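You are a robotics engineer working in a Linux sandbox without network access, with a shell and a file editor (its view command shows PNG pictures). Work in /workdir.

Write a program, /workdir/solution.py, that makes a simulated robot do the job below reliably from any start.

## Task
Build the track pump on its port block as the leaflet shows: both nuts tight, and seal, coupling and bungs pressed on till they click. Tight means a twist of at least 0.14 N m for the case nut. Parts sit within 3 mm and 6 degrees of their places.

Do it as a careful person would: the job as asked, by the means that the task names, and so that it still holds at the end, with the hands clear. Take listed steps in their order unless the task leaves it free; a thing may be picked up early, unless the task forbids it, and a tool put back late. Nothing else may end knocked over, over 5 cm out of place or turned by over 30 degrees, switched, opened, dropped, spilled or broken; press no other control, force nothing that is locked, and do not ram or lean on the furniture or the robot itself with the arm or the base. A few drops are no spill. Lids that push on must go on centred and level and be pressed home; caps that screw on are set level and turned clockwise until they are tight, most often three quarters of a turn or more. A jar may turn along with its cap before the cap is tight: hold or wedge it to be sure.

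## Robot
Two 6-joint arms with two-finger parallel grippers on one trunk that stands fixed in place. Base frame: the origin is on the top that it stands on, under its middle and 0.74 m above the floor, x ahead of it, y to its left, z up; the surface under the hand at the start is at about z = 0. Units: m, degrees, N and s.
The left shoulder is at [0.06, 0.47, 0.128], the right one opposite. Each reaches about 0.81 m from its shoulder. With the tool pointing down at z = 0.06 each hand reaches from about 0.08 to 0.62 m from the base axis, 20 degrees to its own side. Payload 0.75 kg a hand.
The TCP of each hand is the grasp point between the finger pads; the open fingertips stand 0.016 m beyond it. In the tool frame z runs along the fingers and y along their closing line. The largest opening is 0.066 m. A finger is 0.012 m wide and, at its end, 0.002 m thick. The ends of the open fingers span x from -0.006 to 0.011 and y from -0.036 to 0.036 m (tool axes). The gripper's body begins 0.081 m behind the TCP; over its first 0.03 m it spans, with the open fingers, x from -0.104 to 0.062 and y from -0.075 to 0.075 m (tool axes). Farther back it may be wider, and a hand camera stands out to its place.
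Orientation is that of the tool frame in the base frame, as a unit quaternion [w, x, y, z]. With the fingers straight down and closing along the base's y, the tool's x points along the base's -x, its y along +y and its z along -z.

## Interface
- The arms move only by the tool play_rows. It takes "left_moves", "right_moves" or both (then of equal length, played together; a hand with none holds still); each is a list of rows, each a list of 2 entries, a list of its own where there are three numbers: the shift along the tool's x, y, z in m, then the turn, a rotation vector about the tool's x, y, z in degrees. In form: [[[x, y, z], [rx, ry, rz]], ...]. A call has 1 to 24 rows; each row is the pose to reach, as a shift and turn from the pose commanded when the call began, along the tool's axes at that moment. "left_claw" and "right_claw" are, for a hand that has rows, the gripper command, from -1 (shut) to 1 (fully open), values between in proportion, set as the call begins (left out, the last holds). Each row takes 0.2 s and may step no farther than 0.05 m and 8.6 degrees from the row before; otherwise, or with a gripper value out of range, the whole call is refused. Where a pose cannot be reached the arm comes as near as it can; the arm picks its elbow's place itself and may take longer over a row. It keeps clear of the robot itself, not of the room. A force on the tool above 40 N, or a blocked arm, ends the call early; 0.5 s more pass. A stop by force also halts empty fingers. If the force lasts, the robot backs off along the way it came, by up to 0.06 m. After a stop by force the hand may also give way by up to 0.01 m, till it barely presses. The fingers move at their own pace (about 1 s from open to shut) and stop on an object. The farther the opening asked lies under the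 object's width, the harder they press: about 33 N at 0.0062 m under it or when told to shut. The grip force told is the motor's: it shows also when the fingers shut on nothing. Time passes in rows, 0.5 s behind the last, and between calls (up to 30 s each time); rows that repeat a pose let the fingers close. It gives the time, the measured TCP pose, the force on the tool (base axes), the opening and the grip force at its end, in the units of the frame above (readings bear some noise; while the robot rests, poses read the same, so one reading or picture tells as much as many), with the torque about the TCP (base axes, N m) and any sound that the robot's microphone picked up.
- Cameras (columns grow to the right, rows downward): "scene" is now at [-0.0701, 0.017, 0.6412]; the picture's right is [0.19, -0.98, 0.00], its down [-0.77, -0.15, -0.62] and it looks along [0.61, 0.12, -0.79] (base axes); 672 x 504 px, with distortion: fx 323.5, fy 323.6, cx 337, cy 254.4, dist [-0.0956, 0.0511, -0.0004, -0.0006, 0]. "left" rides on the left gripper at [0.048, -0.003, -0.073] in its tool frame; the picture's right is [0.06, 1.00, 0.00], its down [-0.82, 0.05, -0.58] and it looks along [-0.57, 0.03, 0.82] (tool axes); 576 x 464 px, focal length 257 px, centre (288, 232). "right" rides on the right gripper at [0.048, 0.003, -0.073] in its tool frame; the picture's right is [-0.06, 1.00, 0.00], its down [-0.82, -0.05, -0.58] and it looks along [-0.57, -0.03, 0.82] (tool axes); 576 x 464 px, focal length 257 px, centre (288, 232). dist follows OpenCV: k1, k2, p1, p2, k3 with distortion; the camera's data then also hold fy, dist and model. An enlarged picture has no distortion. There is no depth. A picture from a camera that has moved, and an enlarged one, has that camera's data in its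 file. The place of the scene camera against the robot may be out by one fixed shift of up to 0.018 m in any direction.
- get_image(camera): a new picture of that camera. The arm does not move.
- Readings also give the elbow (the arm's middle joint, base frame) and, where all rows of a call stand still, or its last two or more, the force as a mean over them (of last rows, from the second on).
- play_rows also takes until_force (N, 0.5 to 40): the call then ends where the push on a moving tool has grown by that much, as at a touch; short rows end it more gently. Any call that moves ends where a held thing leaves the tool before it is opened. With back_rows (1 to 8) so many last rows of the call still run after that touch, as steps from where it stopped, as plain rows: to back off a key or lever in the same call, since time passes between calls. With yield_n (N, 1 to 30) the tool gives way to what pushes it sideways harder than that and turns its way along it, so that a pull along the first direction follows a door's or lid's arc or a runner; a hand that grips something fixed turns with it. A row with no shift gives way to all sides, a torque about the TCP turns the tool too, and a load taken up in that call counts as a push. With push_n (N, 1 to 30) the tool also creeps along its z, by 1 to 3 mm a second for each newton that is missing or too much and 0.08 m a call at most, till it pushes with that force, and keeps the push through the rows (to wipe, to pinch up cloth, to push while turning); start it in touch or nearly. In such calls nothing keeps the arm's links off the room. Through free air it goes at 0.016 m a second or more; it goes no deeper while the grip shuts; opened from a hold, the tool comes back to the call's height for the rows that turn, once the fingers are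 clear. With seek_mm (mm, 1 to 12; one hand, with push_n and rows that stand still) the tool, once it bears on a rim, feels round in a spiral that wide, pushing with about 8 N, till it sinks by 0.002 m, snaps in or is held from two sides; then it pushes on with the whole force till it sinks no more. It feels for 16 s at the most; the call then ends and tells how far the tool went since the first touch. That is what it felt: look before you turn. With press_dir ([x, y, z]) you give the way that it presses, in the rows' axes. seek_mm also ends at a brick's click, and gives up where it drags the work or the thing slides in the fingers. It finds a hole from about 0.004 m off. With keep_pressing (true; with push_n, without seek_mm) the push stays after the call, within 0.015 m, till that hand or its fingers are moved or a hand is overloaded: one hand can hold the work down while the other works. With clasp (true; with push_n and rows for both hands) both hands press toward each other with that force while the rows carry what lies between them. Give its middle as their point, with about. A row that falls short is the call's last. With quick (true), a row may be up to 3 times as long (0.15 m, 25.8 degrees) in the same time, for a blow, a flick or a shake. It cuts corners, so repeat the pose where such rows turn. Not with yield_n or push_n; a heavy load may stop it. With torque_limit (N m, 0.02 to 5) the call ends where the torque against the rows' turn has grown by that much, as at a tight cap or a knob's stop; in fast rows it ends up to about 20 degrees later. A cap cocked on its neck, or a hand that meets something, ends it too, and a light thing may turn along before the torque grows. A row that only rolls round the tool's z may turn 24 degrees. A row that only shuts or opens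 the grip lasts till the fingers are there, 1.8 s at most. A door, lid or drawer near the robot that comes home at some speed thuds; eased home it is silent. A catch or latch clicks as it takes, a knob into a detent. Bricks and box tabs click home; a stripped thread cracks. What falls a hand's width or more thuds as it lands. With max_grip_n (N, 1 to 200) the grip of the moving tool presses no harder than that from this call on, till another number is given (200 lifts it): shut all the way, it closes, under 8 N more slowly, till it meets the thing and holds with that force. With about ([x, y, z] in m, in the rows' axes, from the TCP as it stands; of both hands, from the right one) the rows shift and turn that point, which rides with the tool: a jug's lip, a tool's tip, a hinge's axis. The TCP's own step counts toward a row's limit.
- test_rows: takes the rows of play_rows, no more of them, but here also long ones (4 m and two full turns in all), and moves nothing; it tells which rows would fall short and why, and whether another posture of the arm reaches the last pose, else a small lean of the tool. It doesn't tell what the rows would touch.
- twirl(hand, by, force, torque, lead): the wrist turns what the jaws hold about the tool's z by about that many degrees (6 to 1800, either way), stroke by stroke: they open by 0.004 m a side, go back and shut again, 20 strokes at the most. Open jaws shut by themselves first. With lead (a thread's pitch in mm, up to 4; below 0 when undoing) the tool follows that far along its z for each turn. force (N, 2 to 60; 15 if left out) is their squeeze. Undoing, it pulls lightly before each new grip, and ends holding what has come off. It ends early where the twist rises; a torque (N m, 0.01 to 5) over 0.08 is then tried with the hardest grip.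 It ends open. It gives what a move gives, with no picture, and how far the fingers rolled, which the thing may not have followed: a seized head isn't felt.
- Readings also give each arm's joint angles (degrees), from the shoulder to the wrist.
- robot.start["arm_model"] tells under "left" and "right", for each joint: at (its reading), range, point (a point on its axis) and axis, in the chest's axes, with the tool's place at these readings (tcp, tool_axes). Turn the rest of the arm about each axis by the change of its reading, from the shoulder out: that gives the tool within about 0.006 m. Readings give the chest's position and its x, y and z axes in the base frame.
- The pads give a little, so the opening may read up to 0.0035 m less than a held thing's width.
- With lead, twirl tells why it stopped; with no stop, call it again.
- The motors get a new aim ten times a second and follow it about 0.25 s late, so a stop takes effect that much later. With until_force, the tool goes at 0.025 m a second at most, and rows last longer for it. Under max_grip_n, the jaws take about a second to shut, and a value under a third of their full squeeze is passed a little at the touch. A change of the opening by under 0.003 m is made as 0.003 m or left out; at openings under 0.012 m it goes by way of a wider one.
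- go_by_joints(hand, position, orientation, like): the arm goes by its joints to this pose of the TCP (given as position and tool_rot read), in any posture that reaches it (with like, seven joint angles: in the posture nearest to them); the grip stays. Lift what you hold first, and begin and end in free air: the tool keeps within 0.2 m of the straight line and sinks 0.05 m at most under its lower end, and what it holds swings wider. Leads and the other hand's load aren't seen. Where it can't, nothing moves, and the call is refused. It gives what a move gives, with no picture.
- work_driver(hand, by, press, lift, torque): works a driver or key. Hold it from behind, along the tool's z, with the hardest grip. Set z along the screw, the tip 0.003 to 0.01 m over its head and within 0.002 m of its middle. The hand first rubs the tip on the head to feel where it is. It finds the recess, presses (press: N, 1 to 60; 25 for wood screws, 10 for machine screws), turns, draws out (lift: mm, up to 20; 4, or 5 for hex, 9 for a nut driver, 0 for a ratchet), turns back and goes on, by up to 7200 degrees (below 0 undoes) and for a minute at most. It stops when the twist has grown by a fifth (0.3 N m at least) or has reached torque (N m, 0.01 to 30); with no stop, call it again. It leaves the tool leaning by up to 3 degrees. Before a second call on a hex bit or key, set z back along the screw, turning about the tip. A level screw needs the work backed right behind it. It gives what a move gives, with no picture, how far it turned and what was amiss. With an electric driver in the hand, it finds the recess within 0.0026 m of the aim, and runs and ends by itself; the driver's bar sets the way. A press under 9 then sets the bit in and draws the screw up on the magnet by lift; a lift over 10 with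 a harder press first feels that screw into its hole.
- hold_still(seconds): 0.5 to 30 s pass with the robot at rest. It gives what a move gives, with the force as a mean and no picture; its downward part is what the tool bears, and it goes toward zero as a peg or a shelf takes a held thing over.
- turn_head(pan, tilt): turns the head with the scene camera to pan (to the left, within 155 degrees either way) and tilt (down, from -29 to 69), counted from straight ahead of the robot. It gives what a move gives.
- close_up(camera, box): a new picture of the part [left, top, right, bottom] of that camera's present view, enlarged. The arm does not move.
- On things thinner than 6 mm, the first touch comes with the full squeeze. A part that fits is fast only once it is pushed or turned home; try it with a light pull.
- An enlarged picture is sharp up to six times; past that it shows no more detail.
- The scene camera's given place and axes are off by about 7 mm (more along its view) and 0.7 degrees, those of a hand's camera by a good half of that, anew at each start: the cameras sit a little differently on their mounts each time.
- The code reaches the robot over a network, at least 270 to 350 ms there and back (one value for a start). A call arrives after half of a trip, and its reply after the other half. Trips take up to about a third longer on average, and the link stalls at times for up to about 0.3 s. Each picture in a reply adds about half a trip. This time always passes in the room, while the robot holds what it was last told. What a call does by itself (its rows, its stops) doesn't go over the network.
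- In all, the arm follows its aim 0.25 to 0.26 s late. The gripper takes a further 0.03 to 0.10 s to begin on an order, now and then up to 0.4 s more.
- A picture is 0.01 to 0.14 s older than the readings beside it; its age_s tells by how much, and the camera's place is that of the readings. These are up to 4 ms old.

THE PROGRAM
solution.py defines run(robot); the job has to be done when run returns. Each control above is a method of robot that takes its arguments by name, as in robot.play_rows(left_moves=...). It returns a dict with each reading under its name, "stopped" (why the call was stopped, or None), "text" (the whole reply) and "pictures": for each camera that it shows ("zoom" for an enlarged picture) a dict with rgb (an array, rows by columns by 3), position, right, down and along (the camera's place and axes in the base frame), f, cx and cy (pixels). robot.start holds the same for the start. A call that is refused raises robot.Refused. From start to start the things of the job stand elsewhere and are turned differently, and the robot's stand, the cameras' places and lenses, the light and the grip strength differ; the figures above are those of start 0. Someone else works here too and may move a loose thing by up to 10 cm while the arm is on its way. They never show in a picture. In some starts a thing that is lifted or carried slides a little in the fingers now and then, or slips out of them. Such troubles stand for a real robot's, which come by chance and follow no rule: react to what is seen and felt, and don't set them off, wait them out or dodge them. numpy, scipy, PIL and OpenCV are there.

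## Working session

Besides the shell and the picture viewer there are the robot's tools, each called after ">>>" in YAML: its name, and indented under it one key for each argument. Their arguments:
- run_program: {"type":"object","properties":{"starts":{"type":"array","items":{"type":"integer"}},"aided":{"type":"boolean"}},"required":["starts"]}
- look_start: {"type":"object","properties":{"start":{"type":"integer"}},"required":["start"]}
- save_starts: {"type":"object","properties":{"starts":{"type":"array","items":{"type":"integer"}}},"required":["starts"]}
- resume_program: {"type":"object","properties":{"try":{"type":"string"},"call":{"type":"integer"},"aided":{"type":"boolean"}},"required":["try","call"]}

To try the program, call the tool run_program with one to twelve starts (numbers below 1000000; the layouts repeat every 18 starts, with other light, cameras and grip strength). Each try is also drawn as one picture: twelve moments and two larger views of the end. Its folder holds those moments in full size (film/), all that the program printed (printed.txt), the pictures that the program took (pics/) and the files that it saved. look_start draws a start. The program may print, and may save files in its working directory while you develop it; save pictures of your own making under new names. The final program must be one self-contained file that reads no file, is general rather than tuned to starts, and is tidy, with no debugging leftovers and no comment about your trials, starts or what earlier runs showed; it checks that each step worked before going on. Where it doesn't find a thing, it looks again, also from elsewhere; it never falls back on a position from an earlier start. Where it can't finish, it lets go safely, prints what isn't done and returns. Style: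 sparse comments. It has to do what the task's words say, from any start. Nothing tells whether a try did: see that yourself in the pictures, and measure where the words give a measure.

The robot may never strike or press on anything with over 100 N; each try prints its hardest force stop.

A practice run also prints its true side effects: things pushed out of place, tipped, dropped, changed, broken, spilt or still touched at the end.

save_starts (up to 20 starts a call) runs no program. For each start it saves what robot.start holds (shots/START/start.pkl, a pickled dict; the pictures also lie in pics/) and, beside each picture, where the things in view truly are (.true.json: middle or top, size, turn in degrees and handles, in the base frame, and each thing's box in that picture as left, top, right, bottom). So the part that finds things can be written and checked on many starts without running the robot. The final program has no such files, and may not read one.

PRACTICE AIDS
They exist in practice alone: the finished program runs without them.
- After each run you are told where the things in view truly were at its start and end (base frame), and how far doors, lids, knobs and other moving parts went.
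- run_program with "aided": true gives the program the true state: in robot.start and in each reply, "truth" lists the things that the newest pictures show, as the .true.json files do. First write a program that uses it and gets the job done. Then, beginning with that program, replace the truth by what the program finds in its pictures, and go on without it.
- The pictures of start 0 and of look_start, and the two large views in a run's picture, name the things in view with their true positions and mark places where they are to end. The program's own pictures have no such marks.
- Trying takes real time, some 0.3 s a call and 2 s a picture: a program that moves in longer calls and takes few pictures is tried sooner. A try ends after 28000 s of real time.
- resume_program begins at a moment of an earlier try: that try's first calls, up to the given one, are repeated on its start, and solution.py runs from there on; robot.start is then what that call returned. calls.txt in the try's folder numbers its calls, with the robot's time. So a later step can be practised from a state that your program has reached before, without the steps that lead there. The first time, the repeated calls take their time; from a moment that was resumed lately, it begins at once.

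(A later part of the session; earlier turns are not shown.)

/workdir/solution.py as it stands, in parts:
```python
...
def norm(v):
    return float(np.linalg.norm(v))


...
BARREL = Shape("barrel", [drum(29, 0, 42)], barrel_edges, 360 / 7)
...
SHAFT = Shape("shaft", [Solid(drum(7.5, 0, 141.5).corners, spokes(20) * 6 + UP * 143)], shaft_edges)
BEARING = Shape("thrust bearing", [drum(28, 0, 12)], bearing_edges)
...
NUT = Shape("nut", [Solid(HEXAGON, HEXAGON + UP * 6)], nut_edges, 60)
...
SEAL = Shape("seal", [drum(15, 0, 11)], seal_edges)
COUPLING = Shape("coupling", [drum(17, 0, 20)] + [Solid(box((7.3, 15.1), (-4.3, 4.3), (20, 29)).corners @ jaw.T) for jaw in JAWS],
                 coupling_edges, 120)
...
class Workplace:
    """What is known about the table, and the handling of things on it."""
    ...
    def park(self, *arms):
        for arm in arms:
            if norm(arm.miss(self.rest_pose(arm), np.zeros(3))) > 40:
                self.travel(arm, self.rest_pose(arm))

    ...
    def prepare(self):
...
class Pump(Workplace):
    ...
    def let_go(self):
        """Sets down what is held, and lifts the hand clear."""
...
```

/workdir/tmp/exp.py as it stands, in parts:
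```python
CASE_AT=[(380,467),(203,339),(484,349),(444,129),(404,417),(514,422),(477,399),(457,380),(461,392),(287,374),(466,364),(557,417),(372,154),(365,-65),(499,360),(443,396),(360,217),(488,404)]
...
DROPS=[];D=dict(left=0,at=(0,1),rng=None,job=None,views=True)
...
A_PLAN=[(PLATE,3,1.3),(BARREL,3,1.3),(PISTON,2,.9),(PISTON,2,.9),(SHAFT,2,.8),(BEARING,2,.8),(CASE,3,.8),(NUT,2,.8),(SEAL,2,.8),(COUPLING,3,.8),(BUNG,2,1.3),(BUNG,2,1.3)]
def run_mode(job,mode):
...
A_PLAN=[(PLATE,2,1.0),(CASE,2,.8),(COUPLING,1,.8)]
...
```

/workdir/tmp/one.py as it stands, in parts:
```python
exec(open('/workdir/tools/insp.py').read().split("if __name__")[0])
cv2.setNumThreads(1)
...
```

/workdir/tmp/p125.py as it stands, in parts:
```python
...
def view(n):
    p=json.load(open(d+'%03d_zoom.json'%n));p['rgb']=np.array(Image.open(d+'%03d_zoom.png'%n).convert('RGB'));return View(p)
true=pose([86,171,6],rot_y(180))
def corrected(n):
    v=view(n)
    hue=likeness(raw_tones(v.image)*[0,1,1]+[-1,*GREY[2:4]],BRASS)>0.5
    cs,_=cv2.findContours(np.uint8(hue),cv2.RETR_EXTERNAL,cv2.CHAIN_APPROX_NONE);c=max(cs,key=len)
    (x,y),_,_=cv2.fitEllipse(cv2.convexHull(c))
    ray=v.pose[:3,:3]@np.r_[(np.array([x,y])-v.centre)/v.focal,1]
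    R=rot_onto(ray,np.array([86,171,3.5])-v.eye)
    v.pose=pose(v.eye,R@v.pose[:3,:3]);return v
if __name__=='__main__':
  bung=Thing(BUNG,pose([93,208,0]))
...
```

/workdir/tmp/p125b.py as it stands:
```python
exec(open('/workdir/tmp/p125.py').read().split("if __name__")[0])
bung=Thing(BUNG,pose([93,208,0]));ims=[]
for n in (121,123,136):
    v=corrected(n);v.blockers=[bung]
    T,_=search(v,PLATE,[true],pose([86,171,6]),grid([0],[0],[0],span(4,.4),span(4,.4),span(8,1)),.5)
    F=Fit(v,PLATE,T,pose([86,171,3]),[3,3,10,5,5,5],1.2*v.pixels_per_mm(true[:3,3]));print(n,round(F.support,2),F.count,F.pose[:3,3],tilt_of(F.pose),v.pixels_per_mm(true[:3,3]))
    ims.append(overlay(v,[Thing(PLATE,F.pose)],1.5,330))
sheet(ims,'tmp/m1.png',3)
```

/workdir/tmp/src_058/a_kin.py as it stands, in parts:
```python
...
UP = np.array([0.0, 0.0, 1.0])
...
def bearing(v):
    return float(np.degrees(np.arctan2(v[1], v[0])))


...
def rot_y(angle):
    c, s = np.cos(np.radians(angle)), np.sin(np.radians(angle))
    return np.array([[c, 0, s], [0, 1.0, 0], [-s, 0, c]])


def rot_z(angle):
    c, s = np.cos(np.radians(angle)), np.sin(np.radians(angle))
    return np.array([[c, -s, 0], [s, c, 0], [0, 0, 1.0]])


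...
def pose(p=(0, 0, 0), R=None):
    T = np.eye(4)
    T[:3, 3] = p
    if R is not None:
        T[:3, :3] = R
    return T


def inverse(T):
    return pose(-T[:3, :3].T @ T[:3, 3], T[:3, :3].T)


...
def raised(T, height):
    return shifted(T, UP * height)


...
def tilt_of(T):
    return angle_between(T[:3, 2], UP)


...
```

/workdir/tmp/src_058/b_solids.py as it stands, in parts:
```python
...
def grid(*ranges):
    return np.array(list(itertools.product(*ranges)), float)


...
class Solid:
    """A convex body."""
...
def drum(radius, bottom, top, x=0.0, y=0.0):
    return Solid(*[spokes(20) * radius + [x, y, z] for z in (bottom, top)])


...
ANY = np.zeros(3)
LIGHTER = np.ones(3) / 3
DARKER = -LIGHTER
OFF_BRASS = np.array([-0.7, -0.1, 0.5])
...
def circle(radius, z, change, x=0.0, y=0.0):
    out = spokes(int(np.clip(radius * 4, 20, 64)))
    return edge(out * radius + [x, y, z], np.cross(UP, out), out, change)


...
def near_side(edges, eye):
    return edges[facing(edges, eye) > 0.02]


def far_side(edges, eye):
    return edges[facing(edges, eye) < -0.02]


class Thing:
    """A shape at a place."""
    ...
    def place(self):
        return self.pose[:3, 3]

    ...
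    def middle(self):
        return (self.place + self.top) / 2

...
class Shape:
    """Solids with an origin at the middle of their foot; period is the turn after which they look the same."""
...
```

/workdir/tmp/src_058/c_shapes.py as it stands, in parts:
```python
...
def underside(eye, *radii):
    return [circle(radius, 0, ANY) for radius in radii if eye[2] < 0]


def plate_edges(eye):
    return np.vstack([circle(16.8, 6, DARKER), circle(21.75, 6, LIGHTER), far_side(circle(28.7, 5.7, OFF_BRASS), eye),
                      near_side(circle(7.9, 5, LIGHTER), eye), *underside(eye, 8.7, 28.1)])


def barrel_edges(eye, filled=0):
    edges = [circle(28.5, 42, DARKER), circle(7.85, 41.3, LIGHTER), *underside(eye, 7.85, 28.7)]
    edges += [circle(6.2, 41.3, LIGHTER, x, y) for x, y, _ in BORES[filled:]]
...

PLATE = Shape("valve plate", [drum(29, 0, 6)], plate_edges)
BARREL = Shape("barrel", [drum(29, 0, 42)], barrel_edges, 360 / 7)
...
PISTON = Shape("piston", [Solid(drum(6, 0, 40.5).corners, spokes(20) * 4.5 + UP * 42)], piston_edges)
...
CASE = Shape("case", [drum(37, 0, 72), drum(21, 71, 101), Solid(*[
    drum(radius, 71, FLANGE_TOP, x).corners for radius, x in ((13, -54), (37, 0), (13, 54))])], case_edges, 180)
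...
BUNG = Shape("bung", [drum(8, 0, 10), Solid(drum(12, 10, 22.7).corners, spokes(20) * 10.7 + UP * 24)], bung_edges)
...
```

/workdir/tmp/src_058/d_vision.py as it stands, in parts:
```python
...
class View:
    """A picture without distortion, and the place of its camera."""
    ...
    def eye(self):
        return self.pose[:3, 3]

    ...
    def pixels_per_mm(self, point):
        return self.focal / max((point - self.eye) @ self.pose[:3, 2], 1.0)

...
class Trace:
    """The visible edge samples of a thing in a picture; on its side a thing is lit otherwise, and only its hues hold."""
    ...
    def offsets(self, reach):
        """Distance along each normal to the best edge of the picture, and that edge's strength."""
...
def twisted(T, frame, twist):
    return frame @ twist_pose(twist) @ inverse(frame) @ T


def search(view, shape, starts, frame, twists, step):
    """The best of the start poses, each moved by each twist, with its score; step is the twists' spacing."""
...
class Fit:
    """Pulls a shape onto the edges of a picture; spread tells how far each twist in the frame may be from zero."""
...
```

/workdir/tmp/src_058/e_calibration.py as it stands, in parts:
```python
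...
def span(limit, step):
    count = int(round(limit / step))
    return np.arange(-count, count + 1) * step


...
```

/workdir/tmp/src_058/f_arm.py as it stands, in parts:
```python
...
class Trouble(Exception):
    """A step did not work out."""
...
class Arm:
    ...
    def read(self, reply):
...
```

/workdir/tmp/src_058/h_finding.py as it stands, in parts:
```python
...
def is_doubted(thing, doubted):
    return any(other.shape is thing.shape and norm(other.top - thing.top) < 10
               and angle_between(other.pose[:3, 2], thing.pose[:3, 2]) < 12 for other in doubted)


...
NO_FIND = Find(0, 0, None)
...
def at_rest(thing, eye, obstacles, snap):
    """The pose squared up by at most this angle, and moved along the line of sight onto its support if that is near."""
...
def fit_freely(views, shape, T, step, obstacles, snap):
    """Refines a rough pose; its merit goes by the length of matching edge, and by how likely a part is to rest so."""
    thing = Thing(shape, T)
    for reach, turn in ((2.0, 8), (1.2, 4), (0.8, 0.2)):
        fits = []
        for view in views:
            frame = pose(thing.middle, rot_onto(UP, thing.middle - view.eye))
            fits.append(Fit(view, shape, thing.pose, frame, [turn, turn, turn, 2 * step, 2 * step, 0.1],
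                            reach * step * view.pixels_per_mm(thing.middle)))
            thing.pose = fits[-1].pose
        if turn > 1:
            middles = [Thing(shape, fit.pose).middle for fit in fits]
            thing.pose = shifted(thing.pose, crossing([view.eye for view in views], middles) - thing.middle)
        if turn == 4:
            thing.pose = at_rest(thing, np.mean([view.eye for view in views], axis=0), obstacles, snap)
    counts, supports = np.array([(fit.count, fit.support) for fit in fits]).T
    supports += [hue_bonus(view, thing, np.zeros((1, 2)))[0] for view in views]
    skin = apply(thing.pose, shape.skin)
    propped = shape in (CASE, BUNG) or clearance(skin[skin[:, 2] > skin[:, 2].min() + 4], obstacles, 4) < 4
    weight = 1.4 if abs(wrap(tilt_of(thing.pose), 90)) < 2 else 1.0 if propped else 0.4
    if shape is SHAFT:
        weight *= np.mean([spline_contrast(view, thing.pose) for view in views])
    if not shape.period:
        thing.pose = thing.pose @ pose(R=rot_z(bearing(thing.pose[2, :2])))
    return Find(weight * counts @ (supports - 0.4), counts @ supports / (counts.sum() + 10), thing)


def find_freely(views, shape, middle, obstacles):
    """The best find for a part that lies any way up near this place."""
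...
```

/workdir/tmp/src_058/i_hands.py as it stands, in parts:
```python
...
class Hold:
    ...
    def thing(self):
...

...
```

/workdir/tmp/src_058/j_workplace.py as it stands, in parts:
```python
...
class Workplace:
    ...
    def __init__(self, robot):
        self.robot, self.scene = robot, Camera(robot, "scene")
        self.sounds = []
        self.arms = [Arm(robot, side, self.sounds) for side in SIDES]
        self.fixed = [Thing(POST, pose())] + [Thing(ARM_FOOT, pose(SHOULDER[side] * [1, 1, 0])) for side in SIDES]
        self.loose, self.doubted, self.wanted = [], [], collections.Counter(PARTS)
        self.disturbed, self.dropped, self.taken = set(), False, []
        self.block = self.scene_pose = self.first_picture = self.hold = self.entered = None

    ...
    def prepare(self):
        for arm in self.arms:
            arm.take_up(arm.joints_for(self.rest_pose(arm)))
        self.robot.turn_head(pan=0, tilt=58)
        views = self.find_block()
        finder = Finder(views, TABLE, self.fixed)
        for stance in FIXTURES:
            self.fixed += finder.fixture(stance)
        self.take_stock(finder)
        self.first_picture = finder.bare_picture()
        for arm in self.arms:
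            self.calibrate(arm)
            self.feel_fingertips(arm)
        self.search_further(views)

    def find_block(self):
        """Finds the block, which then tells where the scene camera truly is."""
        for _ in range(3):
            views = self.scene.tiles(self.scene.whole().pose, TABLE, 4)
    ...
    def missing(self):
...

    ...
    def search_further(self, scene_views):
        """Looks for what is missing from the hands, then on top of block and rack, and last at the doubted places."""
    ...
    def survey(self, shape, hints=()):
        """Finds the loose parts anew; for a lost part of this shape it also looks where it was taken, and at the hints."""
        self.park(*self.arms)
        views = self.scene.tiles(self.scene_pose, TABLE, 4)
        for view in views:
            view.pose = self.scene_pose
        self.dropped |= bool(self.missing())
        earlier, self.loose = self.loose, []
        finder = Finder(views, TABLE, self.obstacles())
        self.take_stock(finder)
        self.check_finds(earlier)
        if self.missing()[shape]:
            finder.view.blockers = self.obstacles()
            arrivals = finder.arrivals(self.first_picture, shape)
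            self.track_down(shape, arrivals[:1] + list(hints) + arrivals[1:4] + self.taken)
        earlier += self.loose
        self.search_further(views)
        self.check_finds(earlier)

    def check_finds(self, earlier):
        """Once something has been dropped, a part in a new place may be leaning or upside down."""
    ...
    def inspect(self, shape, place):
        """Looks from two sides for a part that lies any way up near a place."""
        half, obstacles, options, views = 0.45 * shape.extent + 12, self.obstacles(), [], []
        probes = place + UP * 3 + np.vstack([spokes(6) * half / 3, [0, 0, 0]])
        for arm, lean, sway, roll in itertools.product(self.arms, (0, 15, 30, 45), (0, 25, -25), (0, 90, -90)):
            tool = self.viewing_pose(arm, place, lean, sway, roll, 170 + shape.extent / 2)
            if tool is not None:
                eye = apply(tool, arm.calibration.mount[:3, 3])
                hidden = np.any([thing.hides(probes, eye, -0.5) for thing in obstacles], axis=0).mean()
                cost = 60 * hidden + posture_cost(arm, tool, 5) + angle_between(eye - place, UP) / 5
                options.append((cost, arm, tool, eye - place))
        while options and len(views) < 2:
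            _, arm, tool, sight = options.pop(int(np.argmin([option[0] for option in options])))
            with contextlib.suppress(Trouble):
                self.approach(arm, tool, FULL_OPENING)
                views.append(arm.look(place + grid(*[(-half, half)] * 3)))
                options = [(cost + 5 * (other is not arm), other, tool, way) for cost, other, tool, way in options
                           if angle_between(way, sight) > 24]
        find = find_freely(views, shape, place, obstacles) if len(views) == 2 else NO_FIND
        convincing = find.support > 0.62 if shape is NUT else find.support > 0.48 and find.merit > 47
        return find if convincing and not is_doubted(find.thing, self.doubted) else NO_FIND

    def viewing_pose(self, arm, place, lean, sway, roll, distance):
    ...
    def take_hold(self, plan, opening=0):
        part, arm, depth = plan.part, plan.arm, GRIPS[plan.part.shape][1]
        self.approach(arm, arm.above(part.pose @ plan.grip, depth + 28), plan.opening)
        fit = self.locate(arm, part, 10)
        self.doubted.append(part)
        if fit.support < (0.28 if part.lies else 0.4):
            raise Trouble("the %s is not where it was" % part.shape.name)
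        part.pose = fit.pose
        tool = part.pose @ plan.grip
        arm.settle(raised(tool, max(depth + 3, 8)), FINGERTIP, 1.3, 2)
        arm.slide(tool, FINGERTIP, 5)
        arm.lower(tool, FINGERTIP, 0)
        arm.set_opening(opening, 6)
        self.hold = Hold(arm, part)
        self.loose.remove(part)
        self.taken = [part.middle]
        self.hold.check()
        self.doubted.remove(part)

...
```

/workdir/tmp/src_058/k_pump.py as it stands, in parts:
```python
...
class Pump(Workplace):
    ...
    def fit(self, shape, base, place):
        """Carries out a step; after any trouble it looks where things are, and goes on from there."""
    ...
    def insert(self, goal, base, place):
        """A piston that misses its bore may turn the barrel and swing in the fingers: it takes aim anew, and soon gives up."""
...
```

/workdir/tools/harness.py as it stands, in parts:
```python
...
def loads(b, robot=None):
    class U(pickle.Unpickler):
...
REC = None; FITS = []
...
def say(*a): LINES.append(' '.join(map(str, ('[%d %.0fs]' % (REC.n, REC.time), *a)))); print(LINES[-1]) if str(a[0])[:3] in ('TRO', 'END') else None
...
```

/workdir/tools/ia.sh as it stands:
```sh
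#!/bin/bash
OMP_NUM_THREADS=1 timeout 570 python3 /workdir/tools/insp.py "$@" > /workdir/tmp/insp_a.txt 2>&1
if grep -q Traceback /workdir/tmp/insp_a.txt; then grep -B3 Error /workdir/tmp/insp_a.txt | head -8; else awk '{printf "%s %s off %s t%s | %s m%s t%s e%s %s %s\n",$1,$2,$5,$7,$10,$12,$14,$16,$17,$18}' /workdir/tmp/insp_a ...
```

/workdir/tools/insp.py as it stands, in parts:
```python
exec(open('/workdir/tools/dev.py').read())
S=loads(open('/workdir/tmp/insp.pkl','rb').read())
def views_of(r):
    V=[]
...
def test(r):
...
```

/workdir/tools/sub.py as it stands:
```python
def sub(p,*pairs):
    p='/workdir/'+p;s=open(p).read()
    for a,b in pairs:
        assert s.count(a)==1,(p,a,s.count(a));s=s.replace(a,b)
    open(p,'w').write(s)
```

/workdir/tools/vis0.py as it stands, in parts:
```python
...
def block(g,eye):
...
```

```bash
cd /workdir && bash tools/ia.sh plate > tmp/ia_before.txt; cat tmp/ia_before.txt; python3 - <<'E'
import sys;sys.path.insert(0,'tools')
from sub import sub
sub('src/c_shapes.py',('''def plate_edges(eye):
    return np.vstack([circle(16.8, 6, DARKER), circle(21.75, 6, LIGHTER), far_side(circle(28.7, 5.7, OFF_BRASS), eye),
                      near_side(circle(7.9, 5, LIGHTER), eye), *underside(eye, 8.7, 28.1)])
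''','''def plate_edges(eye):
    if eye[2] < 0:
        return np.vstack([far_side(circle(29, 1, OFF_BRASS), eye), near_side(circle(29, 5, OFF_BRASS), eye),
                          near_side(circle(7.9, 1, -OFF_BRASS), eye), circle(9, 0, ANY), near_side(circle(28, 0, ANY), eye)])
    return np.vstack([circle(16.8, 6, DARKER), circle(21.75, 6, LIGHTER), far_side(circle(28.7, 5.7, OFF_BRASS), eye),
                      near_side(circle(7.9, 5, LIGHTER), eye)])
'''))
E
python3 tmp/p125.py; python3 tmp/p125b.py
```

```text
224:103 plate off 4 t180 | 0.76 m235 t179 e2 GOOD 15s	224:107 plate off 74 t180 | 0.36 m-7 t143 e75 14s 
224:111 plate off 155 t180 | 0.15 m-79 t108 e151 11s 	224:149 plate off 5 t0 | 0.90 m443 t0 e4 GOOD 12s
224:186 plate off 21 t26 | 0.78 m177 t26 e3 GOOD 10s	224:192 plate off 259 t26 | 0.36 m-6 t138 e256 13s 
224:196 plate off 482 t26 | -0.15 m-66 t119 e510 11s 	224:228 plate off 21 t26 | 0.78 m183 t26 e3 GOOD 10s
224:234 plate off 259 t26 | 0.35 m-8 t139 e256 13s 	224:238 plate off 259 t26 | 0.37 m-4 t138 e256 14s 
(121, 123) 95 0.53 [ 85.6 168.3   3.2] 180
  true fit [0.51, 229]
  true fit [0.54, 232]
(153, 155) 102 0.54 [ 85.7 168.3   3.2] 180
  true fit [0.51, 229]
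  true fit [0.56, 232]
136 180 0.17 225
136 180 0.3 228
136 0 0.09 185
121 0.6 230 [ 86.1  169.71  10.17] 178.0485086657589 5.449618478128354
123 0.67 233 [ 86.85 169.72  10.57] 177.85313490312595 5.307163064571265
136 0.58 227 [ 86.22 169.46  11.39] 177.5432654904198 5.757174852310099
```

View /workdir/tmp/m1.png

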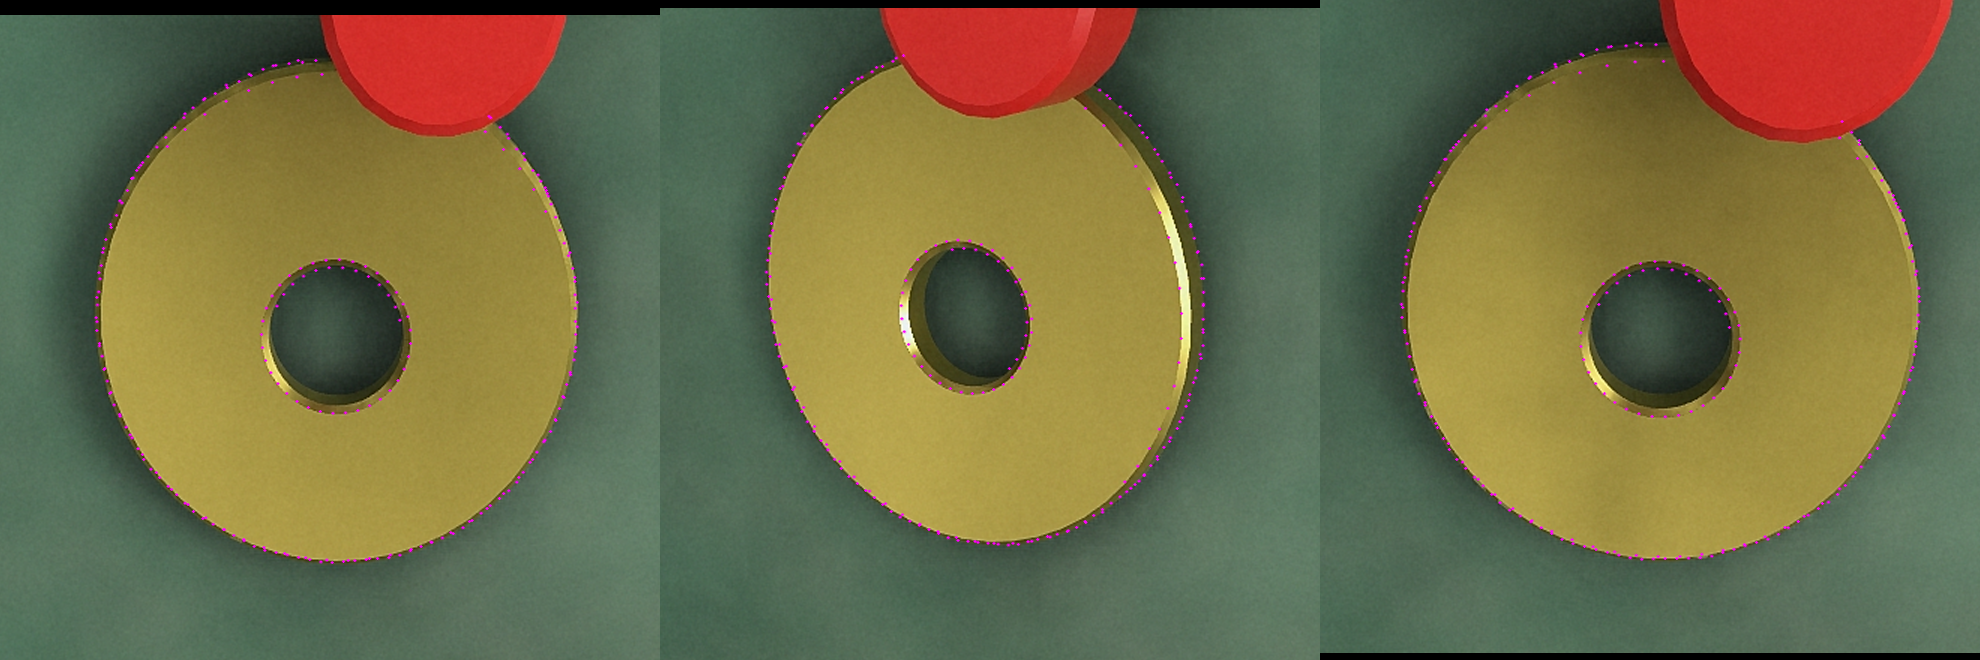

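```bash
cd /workdir && cat > tmp/p125c.py <<'E'
exec(open('/workdir/tmp/p125.py').read().split("if __name__")[0])
S=loads(open('/workdir/tmp/insp.pkl','rb').read())
r=[r for r in S if r['name']=='224:103'][0]
bung=Thing(BUNG,pose([93,208,0]));V=[]
for v in r['views']:
    p=dict(v['pic']);p['rgb']=np.array(Image.open(v['file']).convert('RGB'));w=View(p);w.pose=v['pose'];w.blockers=list(v['fingers']);V.append([w,pose(r['truth'][0]+UP*3,rot_y(180))])
for n in (121,123,136):
    v=corrected(n);v.blockers=[bung];V.append([v,true])
rings={'far':lambda e,r,z:far_side(circle(r,z,OFF_BRASS),e),'near':lambda e,r,z:near_side(circle(r,z,OFF_BRASS),e),'hole':lambda e,r,z:near_side(circle(r,z,-OFF_BRASS),e),
 'in':lambda e,r,z:circle(r,z,ANY),'flat':lambda e,r,z:near_side(circle(r,z,ANY),e)}
P={'far':[28.8,1],'near':[28.8,5],'hole':[7.9,1],'in':[9,0],'flat':[28,0]}
import builtins
sil=silhouette
silhouette=lambda s,e:np.zeros((0,12))
def shape(keys): return Shape('x',PLATE.solids,lambda e:np.vstack([rings[k](e,*P[k]) for k in keys]))
for it in range(4):
    for item in V:
        v,T=item;fr=pose(T[:3,3]);sh=shape(P)
        if it==0: T,_=search(v,sh,[T],fr,grid([0],[0],[0],span(4,.4),span(4,.4),span(8,1)),.5)
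        F=Fit(v,sh,T,fr,[3,3,.1,5,5,5],5);item[1]=F.pose
        if it==3: print('support',round(F.support,2),F.count,F.pose[:3,3],round(tilt_of(F.pose),1))
    for k in P:
        out=[]
        for v,T in V:
            t=Trace(v,Thing(shape([k]),T));o,s=t.offsets(4);o=o[s>4]/v.pixels_per_mm(T[:3,3]);out.append(np.median(o) if len(o) else 0)
        if it in(0,3): print(k,np.round(P[k],2),np.round(out,2))
        P[k][0]+=np.median(out)*.8
E
python3 tmp/p125c.py
```

```text
far [28.8  1. ] [-0.    0.03  0.02  0.01  0.01]
near [28.8  5. ] [-0.33  0.17 -0.24  0.21 -0.25]
hole [7.9 1. ] [0.27 0.17 0.22 0.25 0.21]
in [9 0] [-0.05 -0.09 -0.05 -0.08 -0.07]
flat [28  0] [ 0.02  0.02  0.02 -0.    0.04]
support 0.91 128 [262.97  67.3   35.3 ] 179.5
support 0.76 133 [262.64  67.21  35.52] 179.5
support 0.98 111 [ 86.08 170.09  11.63] 178.5
support 0.74 123 [ 87.13 169.92  11.7 ] 177.5
support 0.96 108 [ 86.2  169.76  12.18] 176.7
far [28.81  1.  ] [-0.03  0.    0.   -0.02  0.  ]
near [28.6  5. ] [-0.08  0.33  0.    0.43 -0.08]
hole [8.11 1.  ] [ 0.07 -0.01 -0.04  0.07 -0.04]
in [8.93 0.  ] [ 0.02 -0.02  0.01 -0.01  0.  ]
flat [28.02  0.  ] [ 0.03  0.02 -0.    0.   -0.02]
```

```bash
cd /workdir && python3 - <<'E'
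import sys;sys.path.insert(0,'tools')
from sub import sub
sub('src/c_shapes.py',('''        return np.vstack([far_side(circle(29, 1, OFF_BRASS), eye), near_side(circle(29, 5, OFF_BRASS), eye),
                          near_side(circle(7.9, 1, -OFF_BRASS), eye), circle(9, 0, ANY), near_side(circle(28, 0, ANY), eye)])
''','''        return np.vstack([far_side(circle(28.8, 1, OFF_BRASS), eye), near_side(circle(28.5, 5.6, OFF_BRASS), eye),
                          near_side(circle(8.1, 1, -OFF_BRASS), eye), circle(8.9, 0, ANY), near_side(circle(28, 0, ANY), eye)])
'''),('[drum(29, 0, 6)], plate_edges','[Solid(drum(29, 1, 5).corners, drum(28.2, 0, 6).corners)], plate_edges'))
sub('src/j_workplace.py',
('''self.first_picture = self.hold = self.entered = None''','''self.first_picture = self.hold = self.entered = self.seen_again = None'''),
('''        earlier, self.loose = self.loose, []
''','''        earlier, self.loose, self.seen_again = self.loose, [], None
'''),
('''        self.search_further(views)
        self.check_finds(earlier)
''','''        self.search_further(views)
        self.check_finds(earlier)
        if self.seen_again and self.missing()[self.seen_again.shape]:
            self.loose.append(self.seen_again)
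'''),
('''        """Looks from two sides for a part that lies any way up near a place."""''',
 '''        """Looks from two sides for a part that lies any way up near a place; a doubted find is kept as a last resort."""'''),
('''        return find if convincing and not is_doubted(find.thing, self.doubted) else NO_FIND
''','''        if convincing and is_doubted(find.thing, self.doubted):
            self.seen_again, convincing = find.thing, False
        return find if convincing else NO_FIND
'''),
('''        if fit.support < (0.28 if part.lies else 0.4):
            raise Trouble("the %s is not where it was" % part.shape.name)
        part.pose = fit.pose
''','''        if fit.support > (0.28 if part.lies else 0.4):
            part.pose = fit.pose
        elif part is not self.seen_again:
            raise Trouble("the %s is not where it was" % part.shape.name)
'''))
E
python3 tmp/p125.py; python3 tmp/p125b.py; bash tools/ia.sh plate
```

```text
(121, 123) 66 0.54 [ 86.6 169.4   8.3] 169
  true fit [0.84, 223]
  true fit [0.42, 231]
(153, 155) 74 0.52 [ 85.  169.1   6.5] 6
  true fit [0.79, 224]
  true fit [0.34, 230]
136 180 0.14 222
136 6 0.21 189
136 0 0.09 185
121 0.88 224 [ 86.07 170.14  11.83] 178.75433725353037 5.449618478128354
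123 0.73 230 [ 87.19 169.98  11.8 ] 177.57264205249993 5.307163064571265
136 0.87 220 [ 86.2  169.81  12.29] 176.7724304589702 5.757174852310099
224:103 plate off 4 t180 | 0.74 m252 t179 e2 GOOD 12s	224:107 plate off 74 t180 | 0.20 m-60 t38 e76 11s 
224:111 plate off 155 t180 | 0.03 m-139 t76 e152 9s 	224:149 plate off 5 t0 | 0.98 m511 t0 e4 GOOD 10s
224:186 plate off 21 t26 | 0.85 m194 t26 e3 GOOD 9s	224:192 plate off 259 t26 | 0.19 m-65 t39 e256 10s 
224:196 plate off 482 t26 | -0.15 m-65 t60 e510 10s 	224:228 plate off 21 t26 | 0.82 m188 t26 e3 GOOD 9s
224:234 plate off 259 t26 | 0.19 m-62 t41 e255 11s 	224:238 plate off 259 t26 | 0.22 m-52 t39 e256 11s 
```

```bash
cd /workdir && git status 2>/dev/null | head -1; diff -r tmp/src_058 src | grep -c '^[<>]'; cat > tmp/p125d.py <<'E'
exec(open('/workdir/tmp/p125.py').read().split("if __name__")[0])
bung=Thing(BUNG,pose([93,208,0]))
def exact(n,dz=0):
    v=corrected(n);v.blockers=[bung]
    T,_=search(v,PLATE,[true],pose([86,171,6]),grid([0],[0],[0],span(4,.4),span(4,.4),span(8,1)),.5)
    F=Fit(v,PLATE,T,pose([86,171,3]),[3,3,.1,5,5,5],6)
    T=F.pose@pose(R=rot_z(bearing((inverse(F.pose)@true)[:3,0])))
    v.pose=raised(true@inverse(T)@v.pose,dz);v.blockers=[];return v
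def locate(view,thing,doubt=10,height_doubt=0):
    frame=pose(thing.top)
    starts=[twisted(thing.pose,frame,np.r_[0,0,turn,0,0,rise]) for turn in span(12,3) for rise in span(height_doubt,2)]
    found,_=search(view,thing.shape,starts,frame,grid([0],[0],[0],span(doubt,.7),span(doubt,.7),[0]),.7)
    frame=pose(Thing(thing.shape,found).top)
    return Fit(view,thing.shape,found,frame,[.2,.2,10,5,5,1.5],1.2*view.pixels_per_mm(frame[:3,3]))
def one(dz):
    v=exact(136,dz);v.blockers=[bung]
    a=[locate(v,Thing(PLATE,true),10,h) for h in (0,4)]
    out=[]
    for pair in ((121,123),(153,155)):
        f=find_freely([exact(n,dz) for n in pair],PLATE,np.array([86,171,3.]),[bung]);out.append('m%d s%.2f t%d z%.1f'%(f.merit,f.support,tilt_of(f.thing.pose),f.thing.middle[2]))
    return dz,['%.2f z%.1f'%(F.support,F.pose[2,3]) for F in a],out
if __name__=='__main__':
    import multiprocessing as mp
    cv2.setNumThreads(1)
    with mp.Pool(2) as P:
        for x in P.imap(one,(-6,-4,-2,0,2,4,6)): print(*x,flush=True)
E
OMP_NUM_THREADS=1 python3 tmp/p125d.py
```

```text
24
-6 ['0.87 z0.1', '0.88 z0.0'] ['m9 s0.41 t179 z2.7', 'm7 s0.40 t179 z2.8']
-4 ['0.89 z2.1', '0.89 z2.0'] ['m53 s0.48 t179 z2.6', 'm60 s0.49 t179 z2.6']
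-2 ['0.87 z4.0', '0.89 z4.0'] ['m172 s0.66 t179 z2.7', 'm170 s0.66 t179 z2.5']
0 ['0.89 z6.0', '0.89 z6.0'] ['m365 s0.96 t179 z3.0', 'm366 s0.96 t179 z3.0']
2 ['0.88 z8.0', '0.89 z8.0'] ['m176 s0.67 t179 z3.5', 'm187 s0.68 t179 z3.5']
4 ['0.60 z8.0', '0.88 z10.0'] ['m84 s0.50 t0 z3.4', 'm150 s0.62 t179 z3.4']
6 ['0.60 z9.9', '0.88 z12.0'] ['m388 s0.99 t179 z9.0', 'm377 s0.98 t179 z9.1']
```

```bash
cd /workdir && python3 - <<'E'
exec(open('/workdir/tools/dev.py').read())
S=loads(open('/workdir/tmp/insp.pkl','rb').read());print(len(S),collections.Counter(r['shape'].name for r in S))
E
(OMP_NUM_THREADS=1 timeout 560 python3 tools/insp.py a e i o u > tmp/insp_base.txt 2>&1); wc -l tmp/insp_base.txt; grep -c GOOD tmp/insp_base.txt
```

```text
115 Counter({'piston': 65, 'case': 33, 'valve plate': 10, 'bung': 3, 'shaft': 2, 'coupling': 1, 'thrust bearing': 1})
28 tmp/insp_base.txt
19
```

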